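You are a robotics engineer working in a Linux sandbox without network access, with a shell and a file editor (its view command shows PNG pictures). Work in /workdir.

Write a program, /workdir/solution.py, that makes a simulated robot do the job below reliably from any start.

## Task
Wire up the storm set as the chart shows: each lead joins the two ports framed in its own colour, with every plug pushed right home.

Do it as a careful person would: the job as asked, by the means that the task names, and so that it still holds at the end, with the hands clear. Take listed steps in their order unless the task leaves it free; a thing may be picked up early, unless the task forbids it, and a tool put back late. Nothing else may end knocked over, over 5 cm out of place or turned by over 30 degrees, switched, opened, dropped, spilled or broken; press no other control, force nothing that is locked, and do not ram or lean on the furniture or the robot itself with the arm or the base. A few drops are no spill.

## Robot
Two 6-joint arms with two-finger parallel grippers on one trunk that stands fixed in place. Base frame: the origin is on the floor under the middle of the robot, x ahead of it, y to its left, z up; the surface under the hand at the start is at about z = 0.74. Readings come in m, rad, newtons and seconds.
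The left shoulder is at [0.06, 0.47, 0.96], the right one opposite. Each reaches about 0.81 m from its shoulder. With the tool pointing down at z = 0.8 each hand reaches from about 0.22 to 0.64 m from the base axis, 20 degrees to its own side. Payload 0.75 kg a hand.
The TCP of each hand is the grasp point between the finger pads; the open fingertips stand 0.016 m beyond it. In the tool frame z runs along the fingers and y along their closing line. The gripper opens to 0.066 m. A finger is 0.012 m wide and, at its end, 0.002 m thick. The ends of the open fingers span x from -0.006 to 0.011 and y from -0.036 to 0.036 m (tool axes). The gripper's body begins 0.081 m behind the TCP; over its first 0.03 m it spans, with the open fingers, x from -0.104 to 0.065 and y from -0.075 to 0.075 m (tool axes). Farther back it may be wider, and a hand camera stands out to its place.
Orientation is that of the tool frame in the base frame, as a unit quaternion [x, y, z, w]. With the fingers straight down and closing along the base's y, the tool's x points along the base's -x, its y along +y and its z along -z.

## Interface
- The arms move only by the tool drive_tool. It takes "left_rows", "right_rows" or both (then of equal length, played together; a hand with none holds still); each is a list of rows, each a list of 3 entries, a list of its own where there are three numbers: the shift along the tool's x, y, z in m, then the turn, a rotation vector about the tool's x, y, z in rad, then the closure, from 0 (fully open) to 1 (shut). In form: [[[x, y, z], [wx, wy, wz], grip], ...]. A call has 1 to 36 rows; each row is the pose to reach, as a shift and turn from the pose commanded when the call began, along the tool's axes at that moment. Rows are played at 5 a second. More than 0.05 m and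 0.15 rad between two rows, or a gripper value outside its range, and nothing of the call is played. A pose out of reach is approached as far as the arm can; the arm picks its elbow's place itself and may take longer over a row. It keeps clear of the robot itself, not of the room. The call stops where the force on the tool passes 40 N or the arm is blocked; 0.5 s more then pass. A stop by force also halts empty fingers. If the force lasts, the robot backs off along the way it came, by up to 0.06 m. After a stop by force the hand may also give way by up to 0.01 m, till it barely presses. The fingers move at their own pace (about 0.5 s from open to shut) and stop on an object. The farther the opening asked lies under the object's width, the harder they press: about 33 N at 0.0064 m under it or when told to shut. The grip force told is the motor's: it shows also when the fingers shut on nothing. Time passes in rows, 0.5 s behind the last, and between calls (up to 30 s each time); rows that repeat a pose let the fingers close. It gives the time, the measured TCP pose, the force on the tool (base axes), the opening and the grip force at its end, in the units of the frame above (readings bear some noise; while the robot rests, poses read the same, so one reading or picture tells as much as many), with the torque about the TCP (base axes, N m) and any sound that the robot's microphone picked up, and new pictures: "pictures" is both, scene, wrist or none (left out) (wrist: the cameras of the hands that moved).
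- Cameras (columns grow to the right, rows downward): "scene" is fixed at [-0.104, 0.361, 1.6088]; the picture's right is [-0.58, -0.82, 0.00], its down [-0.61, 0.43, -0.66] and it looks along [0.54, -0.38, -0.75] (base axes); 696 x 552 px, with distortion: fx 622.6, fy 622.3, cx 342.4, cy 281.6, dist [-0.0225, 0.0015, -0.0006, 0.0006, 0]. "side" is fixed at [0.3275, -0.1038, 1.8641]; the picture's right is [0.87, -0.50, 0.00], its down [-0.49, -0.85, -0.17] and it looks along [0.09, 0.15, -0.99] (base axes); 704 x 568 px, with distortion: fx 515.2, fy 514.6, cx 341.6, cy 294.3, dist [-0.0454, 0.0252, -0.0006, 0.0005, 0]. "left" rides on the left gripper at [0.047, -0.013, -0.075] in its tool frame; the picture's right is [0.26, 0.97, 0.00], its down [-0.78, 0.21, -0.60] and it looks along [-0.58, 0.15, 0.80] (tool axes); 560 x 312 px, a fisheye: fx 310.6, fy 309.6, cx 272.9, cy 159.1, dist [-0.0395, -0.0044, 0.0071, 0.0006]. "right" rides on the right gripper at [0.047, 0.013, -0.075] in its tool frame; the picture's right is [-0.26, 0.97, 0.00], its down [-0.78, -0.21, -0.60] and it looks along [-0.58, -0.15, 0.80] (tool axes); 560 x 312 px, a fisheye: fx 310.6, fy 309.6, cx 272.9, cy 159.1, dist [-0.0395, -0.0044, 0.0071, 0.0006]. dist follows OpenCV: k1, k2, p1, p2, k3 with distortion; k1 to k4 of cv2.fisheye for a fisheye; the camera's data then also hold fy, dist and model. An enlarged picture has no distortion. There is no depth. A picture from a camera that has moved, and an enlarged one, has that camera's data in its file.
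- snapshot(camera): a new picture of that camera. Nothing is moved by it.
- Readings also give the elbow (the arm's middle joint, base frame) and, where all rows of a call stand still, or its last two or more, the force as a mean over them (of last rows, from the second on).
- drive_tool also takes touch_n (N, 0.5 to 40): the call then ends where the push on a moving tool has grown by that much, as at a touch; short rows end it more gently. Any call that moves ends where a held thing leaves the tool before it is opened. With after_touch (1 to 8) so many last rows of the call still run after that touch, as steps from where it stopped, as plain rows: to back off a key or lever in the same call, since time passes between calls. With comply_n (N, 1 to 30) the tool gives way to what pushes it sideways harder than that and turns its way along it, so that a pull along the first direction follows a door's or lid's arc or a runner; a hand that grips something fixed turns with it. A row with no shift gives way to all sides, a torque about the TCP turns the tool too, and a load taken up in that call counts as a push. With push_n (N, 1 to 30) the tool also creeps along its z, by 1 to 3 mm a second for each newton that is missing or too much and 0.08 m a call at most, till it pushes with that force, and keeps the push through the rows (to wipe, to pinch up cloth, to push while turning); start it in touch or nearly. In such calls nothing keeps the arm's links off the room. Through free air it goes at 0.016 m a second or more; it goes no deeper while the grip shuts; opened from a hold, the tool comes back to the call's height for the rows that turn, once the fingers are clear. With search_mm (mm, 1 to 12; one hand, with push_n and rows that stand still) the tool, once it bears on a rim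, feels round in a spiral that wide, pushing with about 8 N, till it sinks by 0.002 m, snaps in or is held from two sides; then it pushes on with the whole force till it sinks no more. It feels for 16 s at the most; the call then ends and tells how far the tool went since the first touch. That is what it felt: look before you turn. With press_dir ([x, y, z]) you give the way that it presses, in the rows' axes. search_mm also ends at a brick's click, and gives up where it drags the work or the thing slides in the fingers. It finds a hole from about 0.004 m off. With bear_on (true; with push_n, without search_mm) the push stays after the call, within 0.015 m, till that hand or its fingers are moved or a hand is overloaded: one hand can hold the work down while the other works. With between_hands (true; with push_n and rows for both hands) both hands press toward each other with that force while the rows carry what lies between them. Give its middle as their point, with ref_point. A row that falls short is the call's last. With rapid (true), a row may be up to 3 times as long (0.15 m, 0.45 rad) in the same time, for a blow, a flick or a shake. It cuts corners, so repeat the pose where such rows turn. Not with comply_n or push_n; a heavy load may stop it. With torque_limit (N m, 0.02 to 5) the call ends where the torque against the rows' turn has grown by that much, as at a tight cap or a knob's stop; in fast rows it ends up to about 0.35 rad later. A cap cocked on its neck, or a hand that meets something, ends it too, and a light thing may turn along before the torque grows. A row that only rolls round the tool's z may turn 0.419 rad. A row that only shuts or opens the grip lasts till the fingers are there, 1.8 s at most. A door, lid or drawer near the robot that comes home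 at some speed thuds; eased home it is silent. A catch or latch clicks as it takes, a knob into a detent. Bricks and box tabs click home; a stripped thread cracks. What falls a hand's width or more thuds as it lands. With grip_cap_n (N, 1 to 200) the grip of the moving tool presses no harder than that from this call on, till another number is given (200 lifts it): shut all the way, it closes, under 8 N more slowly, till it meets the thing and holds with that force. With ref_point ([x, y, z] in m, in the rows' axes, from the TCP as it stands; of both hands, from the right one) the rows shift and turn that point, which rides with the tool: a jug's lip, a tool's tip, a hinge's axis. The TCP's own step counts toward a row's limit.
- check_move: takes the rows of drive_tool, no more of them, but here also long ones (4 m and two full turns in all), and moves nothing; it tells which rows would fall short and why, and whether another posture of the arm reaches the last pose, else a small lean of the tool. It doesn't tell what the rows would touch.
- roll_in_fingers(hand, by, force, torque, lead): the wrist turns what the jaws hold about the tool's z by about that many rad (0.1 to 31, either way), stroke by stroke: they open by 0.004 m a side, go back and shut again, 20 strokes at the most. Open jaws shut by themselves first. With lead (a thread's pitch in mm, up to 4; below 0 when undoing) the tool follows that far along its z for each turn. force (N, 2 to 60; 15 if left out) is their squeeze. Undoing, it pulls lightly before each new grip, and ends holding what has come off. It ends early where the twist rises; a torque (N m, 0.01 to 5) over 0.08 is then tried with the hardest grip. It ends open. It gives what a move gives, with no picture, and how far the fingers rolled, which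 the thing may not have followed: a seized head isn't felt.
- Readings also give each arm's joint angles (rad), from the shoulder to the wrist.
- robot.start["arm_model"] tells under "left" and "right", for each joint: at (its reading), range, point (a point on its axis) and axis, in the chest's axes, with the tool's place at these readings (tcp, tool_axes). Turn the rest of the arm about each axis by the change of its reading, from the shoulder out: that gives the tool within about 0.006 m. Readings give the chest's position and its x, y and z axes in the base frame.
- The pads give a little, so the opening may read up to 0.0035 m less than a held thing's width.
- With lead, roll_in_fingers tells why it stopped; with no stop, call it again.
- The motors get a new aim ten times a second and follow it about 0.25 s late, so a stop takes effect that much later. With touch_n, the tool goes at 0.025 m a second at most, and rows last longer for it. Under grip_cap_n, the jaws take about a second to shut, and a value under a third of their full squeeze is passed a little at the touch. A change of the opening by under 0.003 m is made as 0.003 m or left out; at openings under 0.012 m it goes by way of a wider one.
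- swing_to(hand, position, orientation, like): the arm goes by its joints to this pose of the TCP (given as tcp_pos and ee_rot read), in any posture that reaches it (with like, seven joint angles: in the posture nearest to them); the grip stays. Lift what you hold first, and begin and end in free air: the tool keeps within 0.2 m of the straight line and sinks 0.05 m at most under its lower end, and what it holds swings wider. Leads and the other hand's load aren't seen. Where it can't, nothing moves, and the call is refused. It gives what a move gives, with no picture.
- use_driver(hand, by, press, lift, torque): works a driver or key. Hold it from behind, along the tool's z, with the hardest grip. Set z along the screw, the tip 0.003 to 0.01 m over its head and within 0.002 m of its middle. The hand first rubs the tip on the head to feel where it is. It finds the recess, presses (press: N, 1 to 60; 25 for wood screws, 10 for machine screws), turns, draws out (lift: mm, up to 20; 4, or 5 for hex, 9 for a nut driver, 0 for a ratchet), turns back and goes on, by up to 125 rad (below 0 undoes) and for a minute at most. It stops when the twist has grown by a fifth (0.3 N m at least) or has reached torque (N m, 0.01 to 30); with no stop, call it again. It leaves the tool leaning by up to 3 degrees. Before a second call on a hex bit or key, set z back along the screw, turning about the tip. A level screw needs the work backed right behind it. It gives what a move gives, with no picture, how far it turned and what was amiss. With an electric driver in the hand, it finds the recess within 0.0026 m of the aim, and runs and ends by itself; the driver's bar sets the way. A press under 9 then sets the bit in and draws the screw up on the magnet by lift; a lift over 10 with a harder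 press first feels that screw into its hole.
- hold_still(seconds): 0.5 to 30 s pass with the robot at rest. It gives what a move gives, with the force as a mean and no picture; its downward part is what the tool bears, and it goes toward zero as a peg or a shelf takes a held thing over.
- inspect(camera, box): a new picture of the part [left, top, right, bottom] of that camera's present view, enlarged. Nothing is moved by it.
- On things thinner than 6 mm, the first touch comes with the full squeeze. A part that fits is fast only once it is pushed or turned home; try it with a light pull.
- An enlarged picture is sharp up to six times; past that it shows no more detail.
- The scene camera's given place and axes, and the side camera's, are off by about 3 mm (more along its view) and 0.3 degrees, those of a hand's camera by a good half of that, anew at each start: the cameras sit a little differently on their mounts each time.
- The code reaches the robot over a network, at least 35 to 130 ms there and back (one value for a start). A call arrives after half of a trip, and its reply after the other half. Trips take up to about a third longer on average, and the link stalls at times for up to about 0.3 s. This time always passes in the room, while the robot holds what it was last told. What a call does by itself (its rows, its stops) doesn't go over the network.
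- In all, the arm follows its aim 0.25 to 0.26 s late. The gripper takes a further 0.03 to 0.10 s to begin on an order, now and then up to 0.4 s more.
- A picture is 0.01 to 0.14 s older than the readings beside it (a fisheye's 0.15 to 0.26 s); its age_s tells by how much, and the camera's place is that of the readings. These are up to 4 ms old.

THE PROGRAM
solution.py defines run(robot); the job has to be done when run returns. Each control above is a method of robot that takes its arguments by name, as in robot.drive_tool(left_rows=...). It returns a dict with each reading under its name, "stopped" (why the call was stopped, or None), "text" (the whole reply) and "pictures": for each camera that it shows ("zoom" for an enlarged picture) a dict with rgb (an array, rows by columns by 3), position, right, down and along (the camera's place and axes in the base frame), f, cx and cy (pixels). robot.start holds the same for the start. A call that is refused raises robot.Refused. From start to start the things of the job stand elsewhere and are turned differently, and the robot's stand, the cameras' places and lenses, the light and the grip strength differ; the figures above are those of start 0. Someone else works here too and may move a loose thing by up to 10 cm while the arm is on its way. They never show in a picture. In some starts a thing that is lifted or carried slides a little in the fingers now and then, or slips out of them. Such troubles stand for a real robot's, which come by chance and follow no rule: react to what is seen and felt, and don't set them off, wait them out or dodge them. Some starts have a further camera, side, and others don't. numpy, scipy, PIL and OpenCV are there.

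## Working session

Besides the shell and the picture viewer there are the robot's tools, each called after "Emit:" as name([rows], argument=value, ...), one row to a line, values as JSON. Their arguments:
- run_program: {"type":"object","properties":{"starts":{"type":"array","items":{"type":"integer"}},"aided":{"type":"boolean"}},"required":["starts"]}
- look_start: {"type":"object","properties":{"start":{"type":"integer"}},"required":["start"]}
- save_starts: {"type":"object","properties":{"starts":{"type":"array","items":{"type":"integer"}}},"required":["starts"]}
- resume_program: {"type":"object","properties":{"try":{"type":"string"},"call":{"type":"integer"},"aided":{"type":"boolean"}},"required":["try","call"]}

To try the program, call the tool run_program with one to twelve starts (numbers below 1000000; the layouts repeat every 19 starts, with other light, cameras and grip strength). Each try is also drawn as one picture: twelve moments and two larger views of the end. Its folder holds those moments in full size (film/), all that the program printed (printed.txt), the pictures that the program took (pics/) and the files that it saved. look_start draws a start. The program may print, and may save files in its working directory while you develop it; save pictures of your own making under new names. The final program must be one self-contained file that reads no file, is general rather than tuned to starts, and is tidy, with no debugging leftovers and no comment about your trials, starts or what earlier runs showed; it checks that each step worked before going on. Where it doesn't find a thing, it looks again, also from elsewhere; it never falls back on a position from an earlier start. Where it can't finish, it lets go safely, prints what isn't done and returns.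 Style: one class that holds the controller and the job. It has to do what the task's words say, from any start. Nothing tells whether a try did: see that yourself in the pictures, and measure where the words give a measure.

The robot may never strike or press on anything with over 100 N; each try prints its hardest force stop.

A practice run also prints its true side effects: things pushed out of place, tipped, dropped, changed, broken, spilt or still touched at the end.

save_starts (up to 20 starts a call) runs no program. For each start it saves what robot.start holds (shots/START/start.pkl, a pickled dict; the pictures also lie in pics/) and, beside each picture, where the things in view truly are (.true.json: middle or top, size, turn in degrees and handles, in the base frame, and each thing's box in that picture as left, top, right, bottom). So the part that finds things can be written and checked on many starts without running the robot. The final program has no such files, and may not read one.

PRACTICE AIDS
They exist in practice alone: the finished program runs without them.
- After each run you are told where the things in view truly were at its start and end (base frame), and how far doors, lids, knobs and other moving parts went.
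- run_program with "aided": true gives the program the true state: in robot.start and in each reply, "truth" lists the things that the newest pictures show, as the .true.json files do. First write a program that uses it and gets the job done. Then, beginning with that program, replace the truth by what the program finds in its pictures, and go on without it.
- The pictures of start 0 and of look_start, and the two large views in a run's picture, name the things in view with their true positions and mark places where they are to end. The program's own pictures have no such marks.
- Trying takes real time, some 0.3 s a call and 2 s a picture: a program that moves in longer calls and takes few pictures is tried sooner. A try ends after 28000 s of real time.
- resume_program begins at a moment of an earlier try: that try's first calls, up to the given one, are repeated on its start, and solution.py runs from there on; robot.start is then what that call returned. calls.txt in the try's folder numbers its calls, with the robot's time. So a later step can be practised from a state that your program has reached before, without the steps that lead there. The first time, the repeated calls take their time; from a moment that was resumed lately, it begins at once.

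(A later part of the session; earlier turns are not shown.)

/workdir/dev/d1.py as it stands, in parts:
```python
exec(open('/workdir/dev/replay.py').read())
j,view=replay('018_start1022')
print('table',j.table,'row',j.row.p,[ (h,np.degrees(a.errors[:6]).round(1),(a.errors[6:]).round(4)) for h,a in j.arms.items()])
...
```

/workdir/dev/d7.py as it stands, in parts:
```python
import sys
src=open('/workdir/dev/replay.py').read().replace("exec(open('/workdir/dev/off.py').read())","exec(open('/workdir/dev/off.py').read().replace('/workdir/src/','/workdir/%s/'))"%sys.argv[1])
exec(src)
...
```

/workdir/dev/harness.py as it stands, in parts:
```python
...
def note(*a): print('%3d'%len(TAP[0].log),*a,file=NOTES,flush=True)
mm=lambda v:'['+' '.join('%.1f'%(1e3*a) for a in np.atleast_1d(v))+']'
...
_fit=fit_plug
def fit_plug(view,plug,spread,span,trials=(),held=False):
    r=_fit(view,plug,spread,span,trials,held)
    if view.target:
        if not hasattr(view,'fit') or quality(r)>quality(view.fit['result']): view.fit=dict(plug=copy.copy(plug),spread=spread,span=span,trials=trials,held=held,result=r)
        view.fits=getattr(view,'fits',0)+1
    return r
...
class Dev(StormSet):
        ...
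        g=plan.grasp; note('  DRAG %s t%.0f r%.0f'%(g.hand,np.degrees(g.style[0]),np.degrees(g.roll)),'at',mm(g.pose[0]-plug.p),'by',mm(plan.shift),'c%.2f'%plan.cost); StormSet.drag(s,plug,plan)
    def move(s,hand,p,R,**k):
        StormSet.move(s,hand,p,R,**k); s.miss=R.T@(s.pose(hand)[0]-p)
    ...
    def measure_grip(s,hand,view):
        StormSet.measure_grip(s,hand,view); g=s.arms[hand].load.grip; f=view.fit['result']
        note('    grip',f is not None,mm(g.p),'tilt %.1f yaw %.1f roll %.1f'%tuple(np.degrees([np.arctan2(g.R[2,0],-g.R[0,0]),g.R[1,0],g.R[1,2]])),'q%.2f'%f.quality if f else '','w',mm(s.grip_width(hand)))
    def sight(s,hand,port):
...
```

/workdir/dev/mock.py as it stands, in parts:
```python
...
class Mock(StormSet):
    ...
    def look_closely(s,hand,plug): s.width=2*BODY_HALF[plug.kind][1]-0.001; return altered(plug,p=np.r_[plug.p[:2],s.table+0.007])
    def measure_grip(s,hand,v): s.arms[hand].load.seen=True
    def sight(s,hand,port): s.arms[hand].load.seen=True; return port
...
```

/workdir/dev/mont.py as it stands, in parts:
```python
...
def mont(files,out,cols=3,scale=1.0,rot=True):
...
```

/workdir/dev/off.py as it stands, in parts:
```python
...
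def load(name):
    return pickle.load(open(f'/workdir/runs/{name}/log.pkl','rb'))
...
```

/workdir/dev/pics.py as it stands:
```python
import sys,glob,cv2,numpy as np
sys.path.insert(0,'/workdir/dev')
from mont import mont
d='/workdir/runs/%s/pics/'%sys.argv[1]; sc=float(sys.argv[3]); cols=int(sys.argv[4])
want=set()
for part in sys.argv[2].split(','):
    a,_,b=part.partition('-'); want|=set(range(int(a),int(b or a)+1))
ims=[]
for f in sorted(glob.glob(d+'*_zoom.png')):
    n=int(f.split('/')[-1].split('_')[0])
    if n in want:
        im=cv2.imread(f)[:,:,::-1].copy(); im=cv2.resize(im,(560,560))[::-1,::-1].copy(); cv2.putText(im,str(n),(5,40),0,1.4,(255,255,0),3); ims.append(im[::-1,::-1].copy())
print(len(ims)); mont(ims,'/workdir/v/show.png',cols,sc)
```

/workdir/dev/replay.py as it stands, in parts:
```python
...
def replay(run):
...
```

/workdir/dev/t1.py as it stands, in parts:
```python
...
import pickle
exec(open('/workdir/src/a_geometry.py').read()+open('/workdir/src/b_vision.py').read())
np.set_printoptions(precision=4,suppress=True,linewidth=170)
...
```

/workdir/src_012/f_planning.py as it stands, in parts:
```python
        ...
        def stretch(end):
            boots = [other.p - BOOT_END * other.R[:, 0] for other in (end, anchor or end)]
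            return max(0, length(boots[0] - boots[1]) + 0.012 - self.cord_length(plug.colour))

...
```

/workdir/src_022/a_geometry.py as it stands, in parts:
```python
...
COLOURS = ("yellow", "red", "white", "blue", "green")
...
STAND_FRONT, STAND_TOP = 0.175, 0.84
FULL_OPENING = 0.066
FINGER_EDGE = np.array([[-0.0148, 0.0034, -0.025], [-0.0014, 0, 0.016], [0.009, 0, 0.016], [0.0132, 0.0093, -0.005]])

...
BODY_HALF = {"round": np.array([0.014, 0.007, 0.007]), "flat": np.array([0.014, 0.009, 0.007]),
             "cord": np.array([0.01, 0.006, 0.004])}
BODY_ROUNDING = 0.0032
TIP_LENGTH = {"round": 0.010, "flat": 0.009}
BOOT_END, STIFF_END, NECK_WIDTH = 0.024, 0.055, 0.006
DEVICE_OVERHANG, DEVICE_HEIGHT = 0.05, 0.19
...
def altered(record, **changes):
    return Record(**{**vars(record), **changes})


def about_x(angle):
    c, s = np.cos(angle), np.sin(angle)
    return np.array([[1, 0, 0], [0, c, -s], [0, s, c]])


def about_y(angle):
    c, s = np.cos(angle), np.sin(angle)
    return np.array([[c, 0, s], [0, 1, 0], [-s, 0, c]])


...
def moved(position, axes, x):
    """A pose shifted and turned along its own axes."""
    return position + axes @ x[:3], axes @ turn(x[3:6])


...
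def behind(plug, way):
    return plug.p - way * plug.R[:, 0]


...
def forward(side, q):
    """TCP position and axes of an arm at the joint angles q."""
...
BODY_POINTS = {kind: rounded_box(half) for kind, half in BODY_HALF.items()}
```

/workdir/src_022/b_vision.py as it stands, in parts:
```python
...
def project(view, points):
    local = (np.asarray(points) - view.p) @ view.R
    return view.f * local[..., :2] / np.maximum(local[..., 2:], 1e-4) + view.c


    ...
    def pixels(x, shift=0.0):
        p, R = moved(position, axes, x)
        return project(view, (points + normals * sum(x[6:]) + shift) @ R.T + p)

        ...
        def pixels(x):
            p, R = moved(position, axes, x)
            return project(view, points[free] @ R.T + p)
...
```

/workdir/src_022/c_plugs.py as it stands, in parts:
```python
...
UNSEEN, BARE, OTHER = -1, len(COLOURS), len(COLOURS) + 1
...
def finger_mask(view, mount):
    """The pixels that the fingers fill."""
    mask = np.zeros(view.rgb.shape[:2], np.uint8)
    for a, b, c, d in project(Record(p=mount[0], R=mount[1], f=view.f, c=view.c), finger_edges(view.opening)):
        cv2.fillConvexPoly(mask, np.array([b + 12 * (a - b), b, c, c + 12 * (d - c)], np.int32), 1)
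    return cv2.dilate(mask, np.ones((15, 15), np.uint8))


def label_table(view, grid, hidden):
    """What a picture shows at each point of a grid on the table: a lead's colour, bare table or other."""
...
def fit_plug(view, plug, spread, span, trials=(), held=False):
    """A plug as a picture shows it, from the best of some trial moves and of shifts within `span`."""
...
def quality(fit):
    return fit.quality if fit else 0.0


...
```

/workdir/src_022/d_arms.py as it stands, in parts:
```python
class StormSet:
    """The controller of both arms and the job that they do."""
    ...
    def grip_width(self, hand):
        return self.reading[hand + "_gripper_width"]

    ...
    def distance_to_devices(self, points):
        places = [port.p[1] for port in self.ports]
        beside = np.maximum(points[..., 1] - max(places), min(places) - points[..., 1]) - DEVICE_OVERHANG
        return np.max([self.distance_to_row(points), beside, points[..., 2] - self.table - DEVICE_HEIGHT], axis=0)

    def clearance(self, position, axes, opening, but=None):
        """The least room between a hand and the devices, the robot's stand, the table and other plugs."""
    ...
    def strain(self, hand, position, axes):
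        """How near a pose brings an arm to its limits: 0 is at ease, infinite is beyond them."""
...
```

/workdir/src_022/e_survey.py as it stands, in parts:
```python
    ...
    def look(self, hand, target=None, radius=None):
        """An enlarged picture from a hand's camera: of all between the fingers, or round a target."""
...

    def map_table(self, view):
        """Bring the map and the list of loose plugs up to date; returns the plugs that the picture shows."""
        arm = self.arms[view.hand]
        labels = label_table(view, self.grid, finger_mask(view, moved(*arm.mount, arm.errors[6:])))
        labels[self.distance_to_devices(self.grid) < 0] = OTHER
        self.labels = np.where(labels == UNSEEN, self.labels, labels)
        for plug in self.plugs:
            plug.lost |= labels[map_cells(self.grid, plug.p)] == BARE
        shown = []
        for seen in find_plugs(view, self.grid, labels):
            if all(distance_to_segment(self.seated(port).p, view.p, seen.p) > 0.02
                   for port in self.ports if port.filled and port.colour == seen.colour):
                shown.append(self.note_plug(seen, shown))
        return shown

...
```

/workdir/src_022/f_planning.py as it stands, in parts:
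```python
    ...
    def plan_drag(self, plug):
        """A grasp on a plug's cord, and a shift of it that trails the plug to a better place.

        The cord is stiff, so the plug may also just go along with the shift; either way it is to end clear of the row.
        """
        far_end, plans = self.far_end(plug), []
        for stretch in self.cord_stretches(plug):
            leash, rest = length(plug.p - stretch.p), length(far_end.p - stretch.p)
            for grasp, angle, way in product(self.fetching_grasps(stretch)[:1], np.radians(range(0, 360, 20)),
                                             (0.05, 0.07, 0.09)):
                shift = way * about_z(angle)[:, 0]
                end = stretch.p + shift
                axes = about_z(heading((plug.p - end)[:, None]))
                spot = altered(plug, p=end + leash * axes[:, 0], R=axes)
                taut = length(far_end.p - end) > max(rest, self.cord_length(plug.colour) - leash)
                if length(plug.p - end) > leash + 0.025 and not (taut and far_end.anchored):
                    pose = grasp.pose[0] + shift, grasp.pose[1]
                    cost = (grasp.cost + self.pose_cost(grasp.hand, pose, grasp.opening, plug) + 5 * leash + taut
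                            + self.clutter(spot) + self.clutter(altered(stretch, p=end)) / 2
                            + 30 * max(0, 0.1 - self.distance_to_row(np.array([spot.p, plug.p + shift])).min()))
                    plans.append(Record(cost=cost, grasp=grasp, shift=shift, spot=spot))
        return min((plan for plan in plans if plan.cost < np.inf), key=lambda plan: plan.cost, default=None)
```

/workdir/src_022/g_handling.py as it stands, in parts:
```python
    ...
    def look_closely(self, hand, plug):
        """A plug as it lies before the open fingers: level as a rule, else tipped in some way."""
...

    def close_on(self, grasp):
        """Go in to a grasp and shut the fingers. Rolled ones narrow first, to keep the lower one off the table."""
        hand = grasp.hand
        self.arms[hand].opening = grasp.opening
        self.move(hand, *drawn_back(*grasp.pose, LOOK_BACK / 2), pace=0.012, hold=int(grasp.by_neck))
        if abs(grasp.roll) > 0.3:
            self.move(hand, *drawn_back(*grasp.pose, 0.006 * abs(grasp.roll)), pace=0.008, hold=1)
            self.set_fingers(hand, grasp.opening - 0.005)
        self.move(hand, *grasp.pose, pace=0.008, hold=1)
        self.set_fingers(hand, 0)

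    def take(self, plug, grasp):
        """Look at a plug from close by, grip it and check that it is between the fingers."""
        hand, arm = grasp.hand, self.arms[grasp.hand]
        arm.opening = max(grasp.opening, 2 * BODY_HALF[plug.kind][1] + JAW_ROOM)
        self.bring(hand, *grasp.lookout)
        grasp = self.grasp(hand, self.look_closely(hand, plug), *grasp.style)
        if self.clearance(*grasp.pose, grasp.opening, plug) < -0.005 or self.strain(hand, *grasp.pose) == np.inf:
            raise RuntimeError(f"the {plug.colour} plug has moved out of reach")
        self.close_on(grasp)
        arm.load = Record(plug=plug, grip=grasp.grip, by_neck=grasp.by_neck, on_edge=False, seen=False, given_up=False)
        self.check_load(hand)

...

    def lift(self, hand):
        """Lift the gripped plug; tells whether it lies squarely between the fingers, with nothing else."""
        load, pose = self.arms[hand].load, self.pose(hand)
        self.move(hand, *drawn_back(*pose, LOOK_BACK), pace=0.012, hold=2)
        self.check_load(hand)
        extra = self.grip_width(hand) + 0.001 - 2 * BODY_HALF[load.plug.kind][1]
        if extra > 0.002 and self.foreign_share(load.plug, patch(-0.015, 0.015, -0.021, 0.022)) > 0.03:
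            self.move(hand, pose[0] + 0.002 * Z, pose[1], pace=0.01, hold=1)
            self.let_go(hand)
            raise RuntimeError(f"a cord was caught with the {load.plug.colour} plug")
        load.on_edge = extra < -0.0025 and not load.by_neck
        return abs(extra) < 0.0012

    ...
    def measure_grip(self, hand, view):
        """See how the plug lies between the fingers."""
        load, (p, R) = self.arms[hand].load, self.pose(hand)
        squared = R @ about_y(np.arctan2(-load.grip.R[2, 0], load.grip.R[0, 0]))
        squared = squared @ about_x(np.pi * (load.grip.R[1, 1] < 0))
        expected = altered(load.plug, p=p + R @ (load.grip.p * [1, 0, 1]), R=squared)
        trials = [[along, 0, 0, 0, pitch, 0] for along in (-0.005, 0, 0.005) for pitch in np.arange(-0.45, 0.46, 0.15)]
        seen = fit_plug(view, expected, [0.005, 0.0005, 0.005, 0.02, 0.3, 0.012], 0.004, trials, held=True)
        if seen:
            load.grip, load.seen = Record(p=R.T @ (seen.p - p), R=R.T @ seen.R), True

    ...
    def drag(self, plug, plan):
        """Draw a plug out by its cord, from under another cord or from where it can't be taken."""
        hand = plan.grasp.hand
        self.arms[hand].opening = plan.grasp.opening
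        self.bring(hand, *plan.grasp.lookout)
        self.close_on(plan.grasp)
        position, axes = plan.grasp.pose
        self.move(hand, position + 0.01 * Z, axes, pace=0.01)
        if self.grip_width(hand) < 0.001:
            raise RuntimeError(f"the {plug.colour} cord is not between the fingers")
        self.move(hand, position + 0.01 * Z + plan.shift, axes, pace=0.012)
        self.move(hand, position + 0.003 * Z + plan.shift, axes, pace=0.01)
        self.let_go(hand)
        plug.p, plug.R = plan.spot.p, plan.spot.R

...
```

View /workdir/v/show.png

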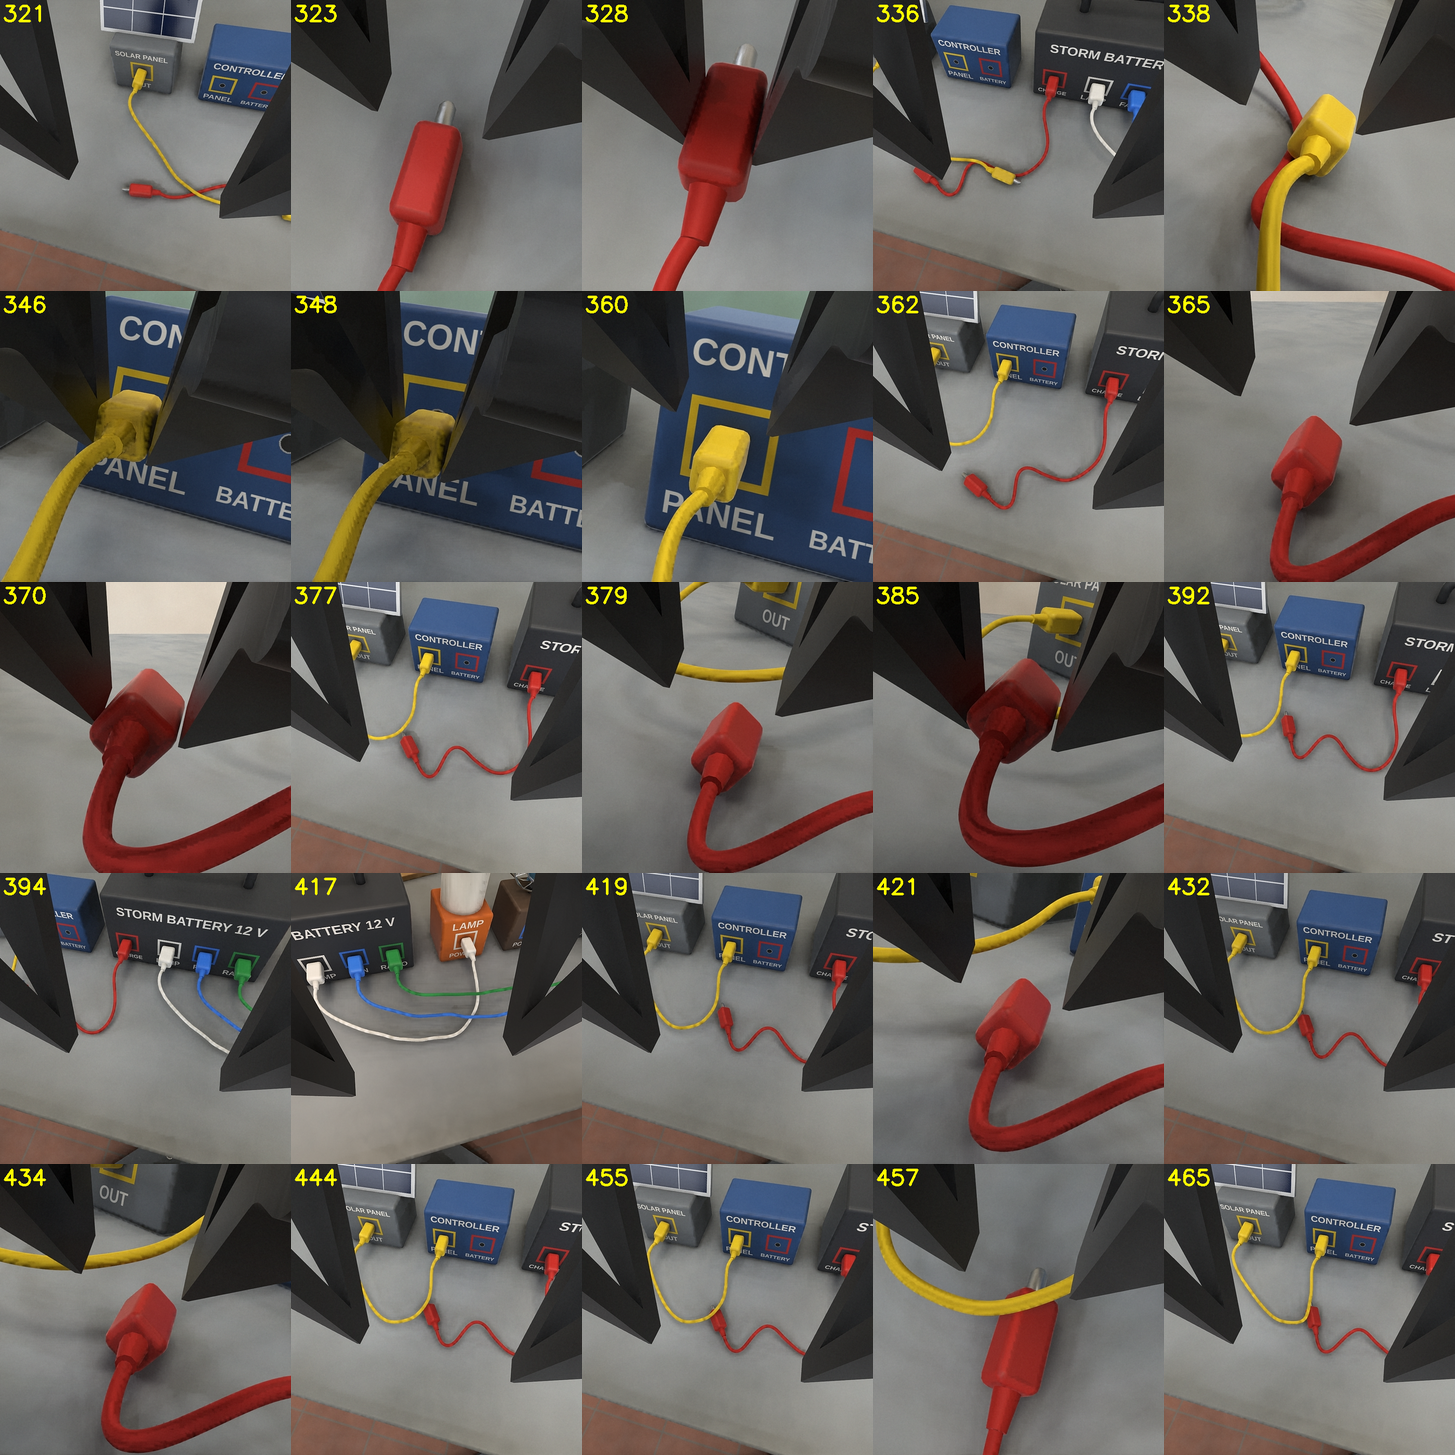

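```bash
cd /workdir && python3 dev/pics.py 022_start1041 470,473,483,486,489,503,506,509,513,523,528,531,542,546,557,560,571,574,586,589,600,603 0.5 5; cat src/c_plugs.py; awk '$1>395 {printf "%s:%s:%s ", $1,$2,substr($4,1,1)}' runs/022_start1041/calls.txt
```

```text
22


# ---------------------------------------------------------------- plugs

UNSEEN, BARE, OTHER = -1, len(COLOURS), len(COLOURS) + 1
MAP_PITCH = 0.0015


def finger_mask(view, mount):
    """The pixels that the fingers fill."""
    mask = np.zeros(view.rgb.shape[:2], np.uint8)
    for a, b, c, d in project(Record(p=mount[0], R=mount[1], f=view.f, c=view.c), finger_edges(view.opening)):
        cv2.fillConvexPoly(mask, np.array([b + 12 * (a - b), b, c, c + 12 * (d - c)], np.int32), 1)
    return cv2.dilate(mask, np.ones((15, 15), np.uint8))


def label_table(view, grid, hidden):
    """What a picture shows at each point of a grid on the table: a lead's colour, bare table or other."""
    pixels = project(view, grid)
    seen = inside(view, pixels) & (sample(hidden, pixels) == 0)
    if seen.sum() < 1000:
        return np.full(seen.shape, UNSEEN)
    rgb = sample(view.rgb, pixels) + np.float32(1)
    greys = rgb[seen & (rgb.min(-1) > 0.7 * rgb.max(-1)) & (rgb.min(-1) > 60)]
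    rgb /= np.median(greys, 0) if len(greys) else 150
    r, g, b = np.moveaxis(rgb, -1, 0)
    brightness, grey = rgb.mean(-1), rgb.min(-1) > 0.82 * rgb.max(-1)
    bare = seen & grey & (brightness > 0.6)
    for _ in range(2):
        weight = bare.astype(np.float32)
        around = blur(brightness * weight, 0.014 / MAP_PITCH) / (blur(weight, 0.014 / MAP_PITCH) + 1e-6)
        white = grey & (brightness > 1.1 * around) & (brightness > 0.85)
        bare &= ~white
    masks = {"yellow": (b < 0.62 * g) & (g > 0.72 * r) & (g < 1.1 * r), "red": np.maximum(g, b) < 0.58 * r,
             "white": white, "blue": (r < 0.68 * b) & (g < 0.9 * b), "green": (r < 0.72 * g) & (b < 0.85 * g)}
    return np.select([~seen] + [masks[colour] for colour in COLOURS] + [bare], [UNSEEN, *range(BARE + 1)], OTHER)


def lead_mask(labels, colour):
    """The cells of a map that a lead fills, including those where another cord crosses it."""
    own = (labels == COLOURS.index(colour)).astype(np.uint8)
    narrow, wide = (cv2.morphologyEx(own, cv2.MORPH_CLOSE, np.ones((size, size))) for size in (3, 7))
    return np.where(labels == BARE, narrow, wide)


def map_cells(grid, points):
    cells = np.rint((points[..., :2] - grid[0, 0, :2]) / MAP_PITCH).astype(int)
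    return tuple(np.moveaxis(np.clip(cells, 0, np.array(grid.shape[:2]) - 1), -1, 0))


@lru_cache
def patch(back, front, right, left):
    """Points all over a level rectangle."""
    return np.array([[x, y, 0] for x in np.arange(back, front, 0.003) for y in np.arange(right, left, 0.003)])


def fit_plug(view, plug, spread, span, trials=(), held=False):
    """A plug as a picture shows it, from the best of some trial moves and of shifts within `span`."""
    image, scale = blur(colour_strength(view.rgb, plug.colour), 0.8), pixels_per_metre(view, plug.p)
    make = body_outline(view, plug.kind, plug.p, plug.R, held)
    trials = [np.zeros(6), *np.array(trials, float)]
    shifts, contrasts = zip(*[best_shift(image, make(x), x, span * scale, 0.001 * scale, 25) for x in trials])
    best = np.argmax(contrasts)
    start = trials[best] + np.r_[plug.R.T @ view.R[:, :2] @ shifts[best] / scale, 0, 0, 0]
    fit = fit_outline(view, image, make, start, np.zeros(6), spread, scale * np.geomspace(0.002, 0.0006, 5))
    if fit is None or fit.share < 0.5:
        return None
    p, R = moved(plug.p, plug.R, fit.x)
    return altered(plug, p=p, R=R, quality=fit.share - fit.noise / scale / 0.001)


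def quality(fit):
    return fit.quality if fit else 0.0


def shows_colour(view, plug):
    """Whether a picture has a plug's colour on a good part of where its body would be."""
    pixels = sample(view.rgb, project(view, plug.p + patch(-0.012, 0.006, -0.004, 0.005) @ plug.R.T)[None])[0]
    return np.mean([colour_name(rgb) == plug.colour and max(rgb) > 60 for rgb in pixels.astype(float)]) > 0.4


def find_plugs(view, grid, labels):
    """The plugs that lie in a picture, given its map of the table. A plug points away from its cord."""
    fan = np.array([[[-way, (way - 0.014) * aside, 0] for aside in np.linspace(-0.9, 0.9, 21)]
                    for way in np.linspace(0.018, 0.042, 9)])
    plugs = []
    for colour in COLOURS:
        mask = lead_mask(labels, colour)
        thick = cv2.distanceTransform(mask, cv2.DIST_L2, 5) * MAP_PITCH > 0.0055
        _, _, sizes, centres = cv2.connectedComponentsWithStats(thick.astype(np.uint8))
        for area, (column, row) in zip(sizes[1:, cv2.CC_STAT_AREA] * MAP_PITCH ** 2, centres[1:]):
            if not 10e-6 < area < 800e-6:
                continue
            fits = []
            for kind, axes in (("round", np.eye(3)), ("flat", np.eye(3)), ("flat", about_x(np.pi / 2))):
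                upright = np.r_[0, 0, 0, axes[2]]
                spread = np.r_[abs(axes.T @ [0.004, 0.004, 0.0015]), 0.03, 0.03, 0.03] + 3 * upright
                guess = Record(colour=colour, kind=kind, p=grid[round(row), round(column)], R=axes)
                fits.append(fit_plug(view, guess, spread, 0.003, np.outer(np.linspace(-1.5, 1.5, 14), upright)))
            plug = max(fits, key=quality)
            if quality(plug) < 0.4:
                continue
            both_ways = [about_z(heading(plug.R) + half) for half in (0, np.pi)]
            cords = [mask[map_cells(grid, plug.p + fan @ R.T)].any(1).mean() for R in both_ways]
            if np.ptp(cords) > 0.2:
                plugs.append(altered(plug, R=both_ways[np.argmax(cords)], flatness=quality(fits[1]) - quality(fits[0])))
    return sorted(plugs, key=quality, reverse=True)
396:535.0:d 397:536.0:d 398:537.8:d 399:541.0:d 400:541.1:i 401:544.2:d 402:545.2:d 403:546.6:d 404:547.8:d 405:548.8:d 406:549.7:d 407:550.9:d 408:552.7:d 409:554.7:d 410:554.8:i 411:557.5:d 412:557.5:i 413:558.8:d 414:560.4:d 415:561.6:d 416:562.4:d 417:563.8:d 418:565.6:d 419:567.8:d 420:567.9:i 421:570.3:d 422:570.4:i 423:570.5:i 424:572.3:d 425:572.4:i 426:572.5:i 427:574.3:d 428:574.4:i 429:574.5:i 430:576.3:d 431:576.4:i 432:576.5:i 433:581.5:d 434:581.6:i 435:581.7:i 436:583.5:d 437:583.6:i 438:583.7:i 439:585.5:d 440:585.6:i 441:585.7:i 442:587.6:d 443:587.7:i 444:587.8:i 445:593.2:d 446:594.2:d 447:595.6:d 448:596.6:d 449:597.6:d 450:598.4:d 451:599.6:d 452:601.4:d 453:604.1:d 454:604.1:i 455:604.2:i 456:606.1:d 457:606.3:i 458:606.4:i 459:608.3:d 460:608.4:i 461:608.5:i 462:610.3:d 463:610.4:i 464:610.5:i 465:614.8:d 466:614.9:i 467:618.3:d 468:619.3:d 469:620.7:d 470:621.9:d 471:622.9:d 472:623.6:d 473:624.8:d 474:626.6:d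 475:628.6:d 476:628.7:i 477:631.2:d 478:631.4:i 479:631.5:i 480:633.4:d 481:633.4:i 482:633.5:i 483:635.4:d 484:635.5:i 485:635.5:i 486:637.4:d 487:637.5:i 488:637.6:i 489:641.9:d 490:642.1:i 491:644.8:d 492:644.9:i 493:645.0:i 494:646.8:d 495:646.9:i 496:647.0:i 497:648.8:d 498:648.9:i 499:649.0:i 500:650.8:d 501:650.9:i 502:651.0:i 503:655.6:d 504:655.7:i 505:658.3:d 506:658.4:i 507:658.5:i 508:660.3:d 509:660.4:i 510:660.5:i 511:662.3:d 512:662.4:i 513:662.5:i 514:664.4:d 515:664.4:i 516:664.5:i 517:668.9:d 518:669.0:i 519:671.5:d 520:671.5:i 521:671.6:i 522:673.5:d 523:673.6:i 524:673.6:i 525:675.5:d 526:675.6:i 527:675.7:i 528:677.6:d 529:677.6:i 530:677.7:i 531:682.0:d 532:682.0:i 533:684.9:d 534:685.0:i 535:685.0:i 536:686.9:d 537:687.0:i 538:687.0:i 539:688.9:d 540:689.0:i 541:689.1:i 542:690.9:d 543:691.0:i 544:691.1:i 545:695.8:d 546:695.9:i 547:698.5:d 548:698.6:i 549:698.7:i 550:700.5:d 551:700.6:i 552:700.7:i 553:702.5:d 554:702.6:i 555:702.7:i 556:704.5:d 557:704.6:i 558:704.7:i 559:709.0:d 560:709.0:i 561:711.2:d 562:711.3:i 563:713.4:d 564:713.4:i 565:715.7:d 566:715.8:i 567:717.8:d 568:717.9:i 569:721.7:d 570:721.8:i 571:722.6:i 572:724.7:d 573:724.7:i 574:727.2:d 575:727.3:i 576:729.5:d 577:729.6:i 578:731.6:d 
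```

View /workdir/v/show.png

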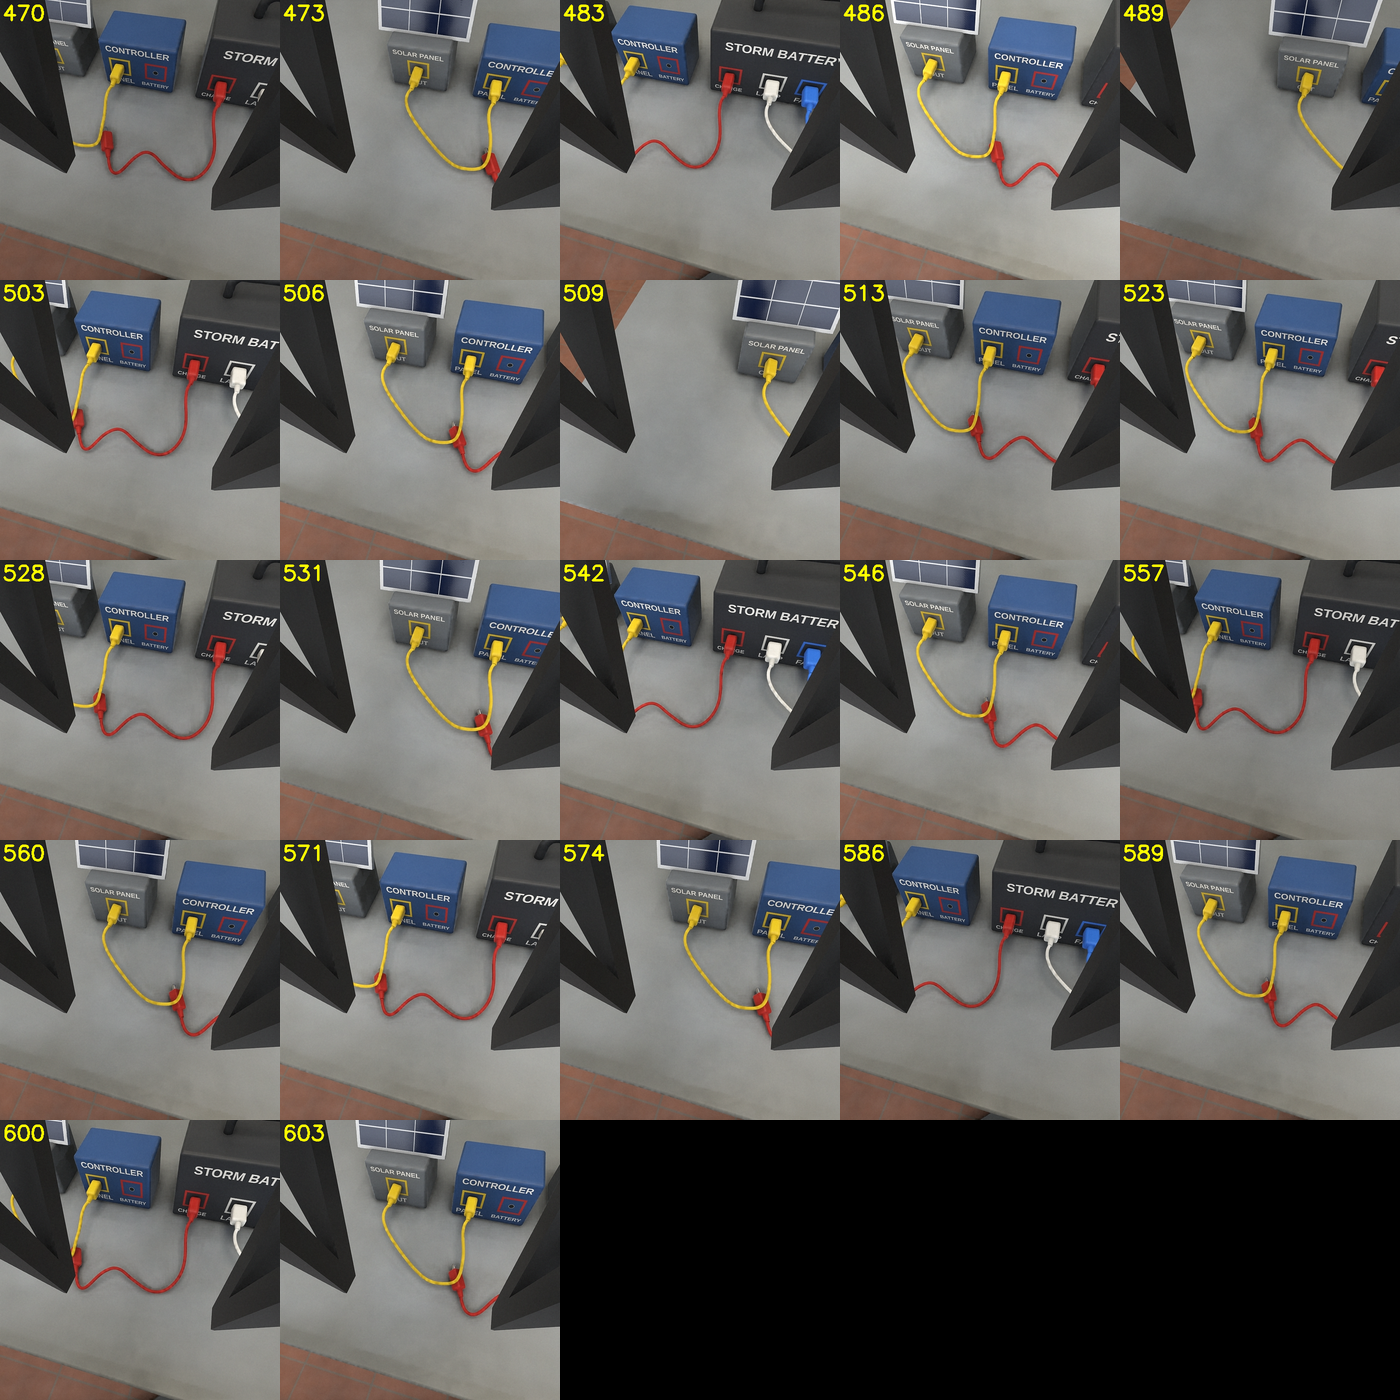

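```bash
cd /workdir && python3 - <<'EOF'
import glob,re
for f in sorted(glob.glob('/workdir/runs/01[2345]_start*/notes.txt')):
    L=open(f).read().split('\n'); h=t=c=''
    for k,l in enumerate(L):
        if 'HANDLE' in l: h=l.strip()
        if ' take ' in l or 'DRAG' in l: t=l.strip()
        if ' close ' in l: c=l.strip()
        if 'ASKEW' in l or 'cord was caught' in l or 'cord is not' in l:
            w=[x for x in L[k-3:k] if 'width' in x]
            print(f.split('/')[-2],'|',' '.join(h.split()[2:4]),'|',' '.join(t.split()[:7]),'|',' '.join(c.split()[2:]) if 'DRAG' not in t else '','|',' '.join(w[-1].split()[1:3]) if w else '','|',' '.join(l.split()[1:9]))
EOF
sed -n '/^def body_outline/,/^def /p;/^def fit_outline/,/^def /p' src/b_vision.py; tail -12 dev/harness.py
```

```text
013_start1 | wf t140 | 109 take right t0 r-24 b0 l0 | n1 [-0.4 -2.9 -3.5][-0.9 0.8 2.1] q0.94 z749.6 | width [19.9] | lifted [18.3] ASKEW
013_start11 | bf t206 | 162 DRAG right t0 r36 at [-17.3 |  | width [0.0] | SETBACK the blue cord is not between the
013_start11 | bf t315 | 246 DRAG right t0 r36 at [-12.6 |  | width [0.0] | SETBACK the blue cord is not between the
013_start11 | bf t334 | 258 DRAG right t-15 r36 at [-14.2 |  | width [0.0] | SETBACK the blue cord is not between the
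013_start11 | bf t486 | 369 DRAG right t-15 r36 at [-10.8 |  | width [0.0] | SETBACK the blue cord is not between the
013_start11 | bf t504 | 381 DRAG right t-15 r30 at [-15.4 |  | width [0.0] | SETBACK the blue cord is not between the
013_start11 | bf t523 | 393 DRAG right t-15 r-36 at [-16.4 |  | width [0.0] | SETBACK the blue cord is not between the
013_start17 | wf t350 | 254 DRAG right t15 r36 at [-11.6 |  | width [0.0] | SETBACK the white cord is not between the
013_start17 | wf t370 | 266 DRAG right t15 r-36 at [-13.6 |  | width [0.0] | SETBACK the white cord is not between the
013_start17 | wf t921 | 676 take right t0 r-6 b0 l0 | n13 [-0.1 -0.7 1.7][37.6 14.0 -0.7] q0.96 z755.2 | width [21.2] | SETBACK a cord was caught with the white
013_start4 | wf t290 | 203 DRAG right t0 r36 at [-20.6 |  | width [0.0] | SETBACK the white cord is not between the
013_start4 | wf t406 | 287 DRAG right t-15 r-36 at [-21.1 |  | width [0.0] | SETBACK the white cord is not between the
013_start4 | wf t458 | 322 DRAG right t0 r36 at [-17.5 |  | width [0.0] | SETBACK the white cord is not between the
013_start4 | wf t478 | 334 DRAG right t0 r36 at [-16.5 |  | width [0.0] | SETBACK the white cord is not between the
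013_start4 | wf t550 | 384 DRAG right t0 r-30 at [-33.9 |  | width [0.0] | SETBACK the white cord is not between the
013_start4 | wr t568 | 458 DRAG right t0 r0 at [-41.0 |  | width [0.0] | SETBACK the white cord is not between the
014_start11 | wf t232 | 166 take right t42 r8 b0 l0 | n13 [-1.8 -4.2 -0.1][89.2 1.4 0.5] q0.89 z750.1 | width [12.9] | lifted [12.9] ASKEW ON EDGE
014_start16 | wf t531 | 387 take left t42 r-22 b0 l0 | n1 [1.7 1.0 -3.2][0.1 -0.6 -0.3] q0.86 z748.2 | width [20.4] | lifted [20.4] ASKEW
014_start17 | wr for | 308 DRAG right t0 r0 at [4.5 |  | width [0.0] | SETBACK the white cord is not between the
015_start30 | wf t218 | 154 take right t45 r0 b0 l0 | n13 [-0.6 0.9 -1.1][90.3 0.1 0.2] q0.77 z749.3 | width [12.8] | lifted [12.8] ASKEW ON EDGE
015_start36 | wr for | 286 DRAG right t0 r0 at [-35.9 |  | width [0.0] | SETBACK the white cord is not between the
def fit_outline(view, image, make_outline, start, expected, spread, reaches):
    """Fit the parameters of an outline to the image's edges, given what is expected of them."""
    x, spread = np.array(start, float), np.array(spread, float)
    for reach in reaches:
        outline = make_outline(x)
        pixels = outline.pixels(x)
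        edges, strength = nearest_edges(image, outline, pixels, max(reach, 2))
        strength = strength / outline.strength
        usable = inside(view, pixels) & (strength > max(0.3 * np.percentile(strength, 80), 1e-6))
        if usable.sum() < 12:
            return None
        for _ in range(3):
            pixels = outline.pixels(x)
            miss = ((edges - pixels) * outline.normals).sum(1)
            slopes = np.array([((outline.pixels(x + 1e-3 * step) - pixels) * outline.normals).sum(1)
                               for step in np.diag(spread)]).T / 1e-3
            noise = max(0.2, 1.5 * np.median(abs(miss[usable])))
            weight = usable / (1 + (miss / noise / 2) ** 2) ** 2 / noise ** 2 * min(1, 100 / usable.sum())
            x = x + spread * np.linalg.solve(slopes.T @ (slopes * weight[:, None]) + np.eye(len(x)),
                                             slopes.T @ (weight * miss) - (x - expected) / spread)
    return Record(x=x, noise=noise, share=np.mean(usable & (abs(miss) < max(1.0, reaches[-1] / 2))))


def flat_outline(view, position, axes, points, normals, hue=None, strength=1.0):
def body_outline(view, kind, position, axes, held, count=120):
    """The silhouette of a plug's body, less what its boot and the fingers hide: x moves the body."""
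    def make(x):
        p, R = moved(position, axes, x)
        corners = project(view, BODY_POINTS[kind] @ R.T + p)
        hull = cv2.convexHull(corners.astype(np.float32), returnPoints=False)[:, 0]
        hull = np.r_[hull, hull[0]]
        sides = np.diff(corners[hull], axis=0)
        way = np.r_[0, np.cumsum(length(sides))]
        stations = (np.arange(count) + 0.5) / count * way[-1]
        points = np.array([np.interp(stations, way, column) for column in BODY_POINTS[kind][hull].T]).T
        normals = sides[np.searchsorted(way, stations) - 1][:, ::-1] * [1, -1]
        around = project(view, points @ R.T + p)
        normals *= (np.sign(((around - corners.mean(0)) * normals).sum(1)) / length(normals))[:, None]
        boot = project(view, p - np.outer([BODY_HALF[kind][0], BOOT_END + 0.004], R[:, 0]))
        free = distance_to_segment(around, *boot) > 0.0038 * pixels_per_metre(view, p)
        if held:
            towards = np.sign((view.p - p) @ R)
            free &= (points[:, 1] * towards[1] < BODY_HALF[kind][1] - 0.002) | (points[:, 0] * towards[0] > 0.009)

        def pixels(x):
            p, R = moved(position, axes, x)
            return project(view, points[free] @ R.T + p)
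        return Record(pixels=pixels, normals=normals[free], hue=None, strength=1.0)
    return make


# ---------------------------------------------------------------- ports

def frame_edges():
            try: return action()
            except (RuntimeError,s.robot.Refused) as e:
                note('SETBACK',str(e)[:120],[f.name for f in traceback.extract_tb(sys.exc_info()[2])][-6:]); raise
        return StormSet.attempt(s,wrapped)
def state(job): return {k:v for k,v in vars(job).items() if k!='robot'}
def dump(job,tap,t0):
    pickle.dump(dict(log=tap.log,views=VIEWS,state=state(job),start=tap.start,maps=MAPS),open('log.pkl','wb'))
    note('real %.0f robot-calls %.0f cpu %.0f calls %d pics %d time %.0f'%(time.time()-t0,tap.real,time.process_time(),len(tap.log),len(VIEWS),job.reading['time_s']))
def run(robot):
    t0=time.time(); tap=Tap(robot); TAP.append(tap); job=Dev(tap)
    try: job.wire_up()
    finally: dump(job,tap,t0)
```

```bash
cd /workdir && python3 - <<'EOF'
def edit(p,*pairs):
    s=open(p).read()
    for old,new in pairs:
        assert s.count(old)==1,(p,old,s.count(old))
        s=s.replace(old,new)
    open(p,'w').write(s)

edit('src/a_geometry.py',('FULL_OPENING = 0.066\n','FULL_OPENING, PAD_GIVE = 0.066, 0.001\n'),
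     ('BODY_ROUNDING = 0.0032\n','BODY_ROUNDING = 0.0032\nCORNER_EXTRA = 2 * (np.sqrt(2) - 1) * (BODY_HALF["round"][1] - BODY_ROUNDING)\n'))
edit('src/b_vision.py',
 ('''def body_outline(view, kind, position, axes, held, count=120):
    """The silhouette of a plug's body, less what its boot and the fingers hide: x moves the body."""
    def make(x):
        p, R = moved(position, axes, x)
        corners = project(view, BODY_POINTS[kind] @ R.T + p)
''','''def body_outline(view, kind, position, axes, held, roll, count=120):
    """The silhouette of a plug's body, rolled in its axes, less what its boot and the fingers hide: x moves it."""
    body = BODY_POINTS[kind] @ about_x(roll).T

    def make(x):
        p, R = moved(position, axes, x)
        corners = project(view, body @ R.T + p)
'''),
 ('for column in BODY_POINTS[kind][hull].T]','for column in body[hull].T]'),
 ('(points[:, 1] * towards[1] < BODY_HALF[kind][1] - 0.002)','(points[:, 1] * towards[1] < body[:, 1].max() - 0.002)'))
edit('src/c_plugs.py',('def fit_plug(view, plug, spread, span, trials=(), held=False):','def fit_plug(view, plug, spread, span, trials=(), held=False, roll=0.0):'),
 ('plug.p, plug.R, held)','plug.p, plug.R, held, roll)'))
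edit('src/e_survey.py',
 ('''    def map_table(self, view):
        """Bring the map and the list of loose plugs up to date; returns the plugs that the picture shows."""
        arm = self.arms[view.hand]
        labels = label_table(view, self.grid, finger_mask(view, moved(*arm.mount, arm.errors[6:])))
        labels[self.distance_to_devices(self.grid) < 0] = OTHER
''','''    def table_in(self, view):
        arm = self.arms[view.hand]
        labels = label_table(view, self.grid, finger_mask(view, moved(*arm.mount, arm.errors[6:])))
        return np.where(self.distance_to_devices(self.grid) < 0, OTHER, labels)

    def map_table(self, view):
        """Bring the map and the list of loose plugs up to date; returns the plugs that the picture shows."""
        labels = self.table_in(view)
'''))
edit('src/f_planning.py',('Record(cost=cost, grasp=grasp, shift=shift, spot=spot)','Record(cost=cost, stretch=stretch, grasp=grasp, shift=shift, spot=spot)'))
edit('src/g_handling.py',
 ('''    def close_on(self, grasp):
''','''    def look_at_cord(self, hand, stretch):
        """A stretch of cord as it lies before the open fingers. From afar, one that arches up is seen out of place."""
        labels = self.table_in(self.look(hand, stretch.p, 0.05))
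        along, across, _ = ((self.grid[labels == COLOURS.index(stretch.colour)] - stretch.p) @ stretch.R).T
        across = across[(abs(along) < 0.006) & (abs(across) < 0.03)]
        if len(across) < 8:
            raise RuntimeError(f"the {stretch.colour} cord is not where it was seen")
        nearest = across[abs(across - min(across, key=abs)) < 0.008]
        return altered(stretch, p=stretch.p + nearest.mean() * stretch.R[:, 1])

    def aim_anew(self, grasp, seen, plug):
        """The same kind of grasp on a thing as it has been seen from close by, if there is still room for it."""
        grasp = self.grasp(grasp.hand, seen, *grasp.style)
        if self.clearance(*grasp.pose, grasp.opening, plug) < -0.005 or self.strain(grasp.hand, *grasp.pose) == np.inf:
            raise RuntimeError(f"the {plug.colour} lead has moved out of reach")
        return grasp

    def close_on(self, grasp):
'''),
 ('''        grasp = self.grasp(hand, self.look_closely(hand, plug), *grasp.style)
        if self.clearance(*grasp.pose, grasp.opening, plug) < -0.005 or self.strain(hand, *grasp.pose) == np.inf:
            raise RuntimeError(f"the {plug.colour} plug has moved out of reach")
''','''        grasp = self.aim_anew(grasp, self.look_closely(hand, plug), plug)
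'''),
 ('''    def lift(self, hand):
        """Lift the gripped plug; tells whether it lies squarely between the fingers, with nothing else."""
''','''    def extra_width(self, hand):
        """How much farther apart the fingers are than on the sides of the plug that they hold."""
        return self.grip_width(hand) + PAD_GIVE - 2 * BODY_HALF[self.arms[hand].load.plug.kind][1]

    def by_corners(self, hand):
        """Whether a round plug is held across its body's corners, which does no harm as it goes in at any roll."""
        return self.arms[hand].load.plug.kind == "round" and 0.0008 < self.extra_width(hand) < CORNER_EXTRA + 0.0004

    def lift(self, hand):
        """Lift the gripped plug; tells whether it lies between the fingers fit to go in, with nothing else."""
'''),
 ('''        extra = self.grip_width(hand) + 0.001 - 2 * BODY_HALF[load.plug.kind][1]
''','''        extra = 0 if self.by_corners(hand) else self.extra_width(hand)
'''),
 ('''        seen = fit_plug(view, expected, [0.005, 0.0005, 0.005, 0.02, 0.3, 0.012], 0.004, trials, held=True)
''','''        seen = max((fit_plug(view, expected, [0.005, 0.0005, 0.005, 0.02, 0.3, 0.012], 0.004, trials, True, roll)
                    for roll in np.radians(range(-40, 46, 10) if self.by_corners(hand) else [0])), key=quality)
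'''),
 ('''        self.close_on(plan.grasp)
        position, axes = plan.grasp.pose
''','''        grasp = self.aim_anew(plan.grasp, self.look_at_cord(hand, plan.stretch), plan.stretch)
        self.close_on(grasp)
        position, axes = grasp.pose
'''))
edit('dev/harness.py',('def fit_plug(view,plug,spread,span,trials=(),held=False):\n    r=_fit(view,plug,spread,span,trials,held)','def fit_plug(view,plug,spread,span,trials=(),held=False,roll=0.0):\n    r=_fit(view,plug,spread,span,trials,held,roll)\n    if r: r.rolled=roll'),
 ("'q%.2f'%f.quality if f else ''","'q%.2f rolled %.0f'%(f.quality,np.degrees(f.rolled)) if f else ''"),
 ("    def move(s,hand,p,R,**k):","    def look_at_cord(s,hand,st):\n        r=StormSet.look_at_cord(s,hand,st); note('    cord moved',mm((r.p-st.p)@st.R)); return r\n    def move(s,hand,p,R,**k):"))
edit('dev/mock.py',("    def measure_grip(s,hand,v)","    def look_at_cord(s,hand,st): return st\n    def measure_grip(s,hand,v)"))
EOF
cat > dev/d8.py <<'EOF'
exec(open('/workdir/dev/replay.py').read())
ims=[]
for run,ns in (('022_start1041',(370,385,128)),('018_start1022',(424,))):
    j,view=replay(run)
    for n in ns:
        v=view(n,'left'); p,R=forward(1,v.q+j.arms['left'].errors[:6])
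        g=j.grasp('left',Record(kind='round',colour='red',p=np.zeros(3),R=np.eye(3)),np.radians(45)).grip
        sq=R@about_y(np.arctan2(-g.R[2,0],g.R[0,0])); sq=sq@about_x(np.pi*(g.R[1,1]<0))
        ex=Record(kind='round',colour='red',p=p+R@(g.p*[1,0,1]),R=sq)
        trials=[[a,0,0,0,b,0] for a in (-0.005,0,0.005) for b in np.arange(-0.45,0.46,0.15)]
        best=None; t=time.time()
        for roll in range(-40,46,10):
            f=fit_plug(v,ex,[0.005,0.0005,0.005,0.02,0.3,0.012],0.004,trials,True,np.radians(roll))
            if f:
                tip=R.T@(behind(f,-0.024)-p); G=R.T@f.R
                print(run,n,'roll',roll,'q%.2f'%f.quality,'p',(R.T@(f.p-p)*1e3).round(1),'tip',(tip*1e3).round(1),'tilt %.1f'%np.degrees(np.arctan2(G[2,0],-G[0,0])))
                if quality(f)>quality(best): best=f; br=roll
        print('time %.1f'%(time.time()-t))
        im=v.rgb.copy(); px=body_outline(v,'round',best.p,best.R,True,np.radians(br))(np.zeros(6)).pixels(np.zeros(6))
        for u in px: cv2.circle(im,tuple(np.rint(u).astype(int).tolist()),2,(0,255,255),-1)
        ims.append(cv2.resize(im,(560,560)))
mont(ims,'/workdir/v/show.png',4,0.7)
EOF
python3 dev/d8.py
```

```text
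022_start1041 370 roll -40 q0.33 p [ 3.7  0.7 18.1] tip [-14.4   0.5  33.9] tilt 41.3
022_start1041 370 roll 20 q0.70 p [ 5.4 -0.2 12.5] tip [-10.9   0.   30.1] tilt 47.2
022_start1041 370 roll 30 q0.82 p [ 5.5 -0.1 12.4] tip [-10.7   0.4  30. ] tilt 47.4
022_start1041 370 roll 40 q0.92 p [ 4.5  0.4 14.8] tip [-12.5   1.   31.7] tilt 44.8
time 0.2
022_start1041 385 roll -40 q0.89 p [ 1.6  0.4 13.1] tip [-15.8   0.7  29.8] tilt 43.8
022_start1041 385 roll -30 q0.34 p [ 1.4  0.6 16. ] tip [-16.6   0.2  31.9] tilt 41.4
022_start1041 385 roll 30 q0.78 p [ 2.3 -0.1 11.2] tip [-14.3  -0.2  28.6] tilt 46.3
022_start1041 385 roll 40 q0.95 p [ 1.8  0.3 12.5] tip [-15.3   0.7  29.3] tilt 44.5
time 0.2
022_start1041 128 roll -10 q0.54 p [ 1.3  0.5 14.1] tip [-15.8   0.6  31. ] tilt 44.7
022_start1041 128 roll 0 q0.74 p [ 1.5  0.3 13.4] tip [-15.2   0.7  30.7] tilt 46.1
022_start1041 128 roll 10 q0.69 p [ 1.6  0.1 12.9] tip [-14.8   0.4  30.4] tilt 46.8
time 0.2
018_start1022 424 roll -40 q0.85 p [ 4.5  0.1 11.8] tip [-12.3   0.1  28.9] tilt 45.5
018_start1022 424 roll -30 q0.96 p [ 4.3  0.2 12.3] tip [-12.6   0.1  29.3] tilt 45.1
018_start1022 424 roll -20 q0.95 p [ 4.3  0.2 12.3] tip [-12.6   0.1  29.3] tilt 45.1
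018_start1022 424 roll 30 q0.24 p [ 5.2 -0.4  9.7] tip [-8.3 -0.5 29.6] tilt 55.8
018_start1022 424 roll 40 q0.31 p [ 5.6 -0.9  8.4] tip [-8.1 -1.2 28.1] tilt 55.1
time 0.2
```

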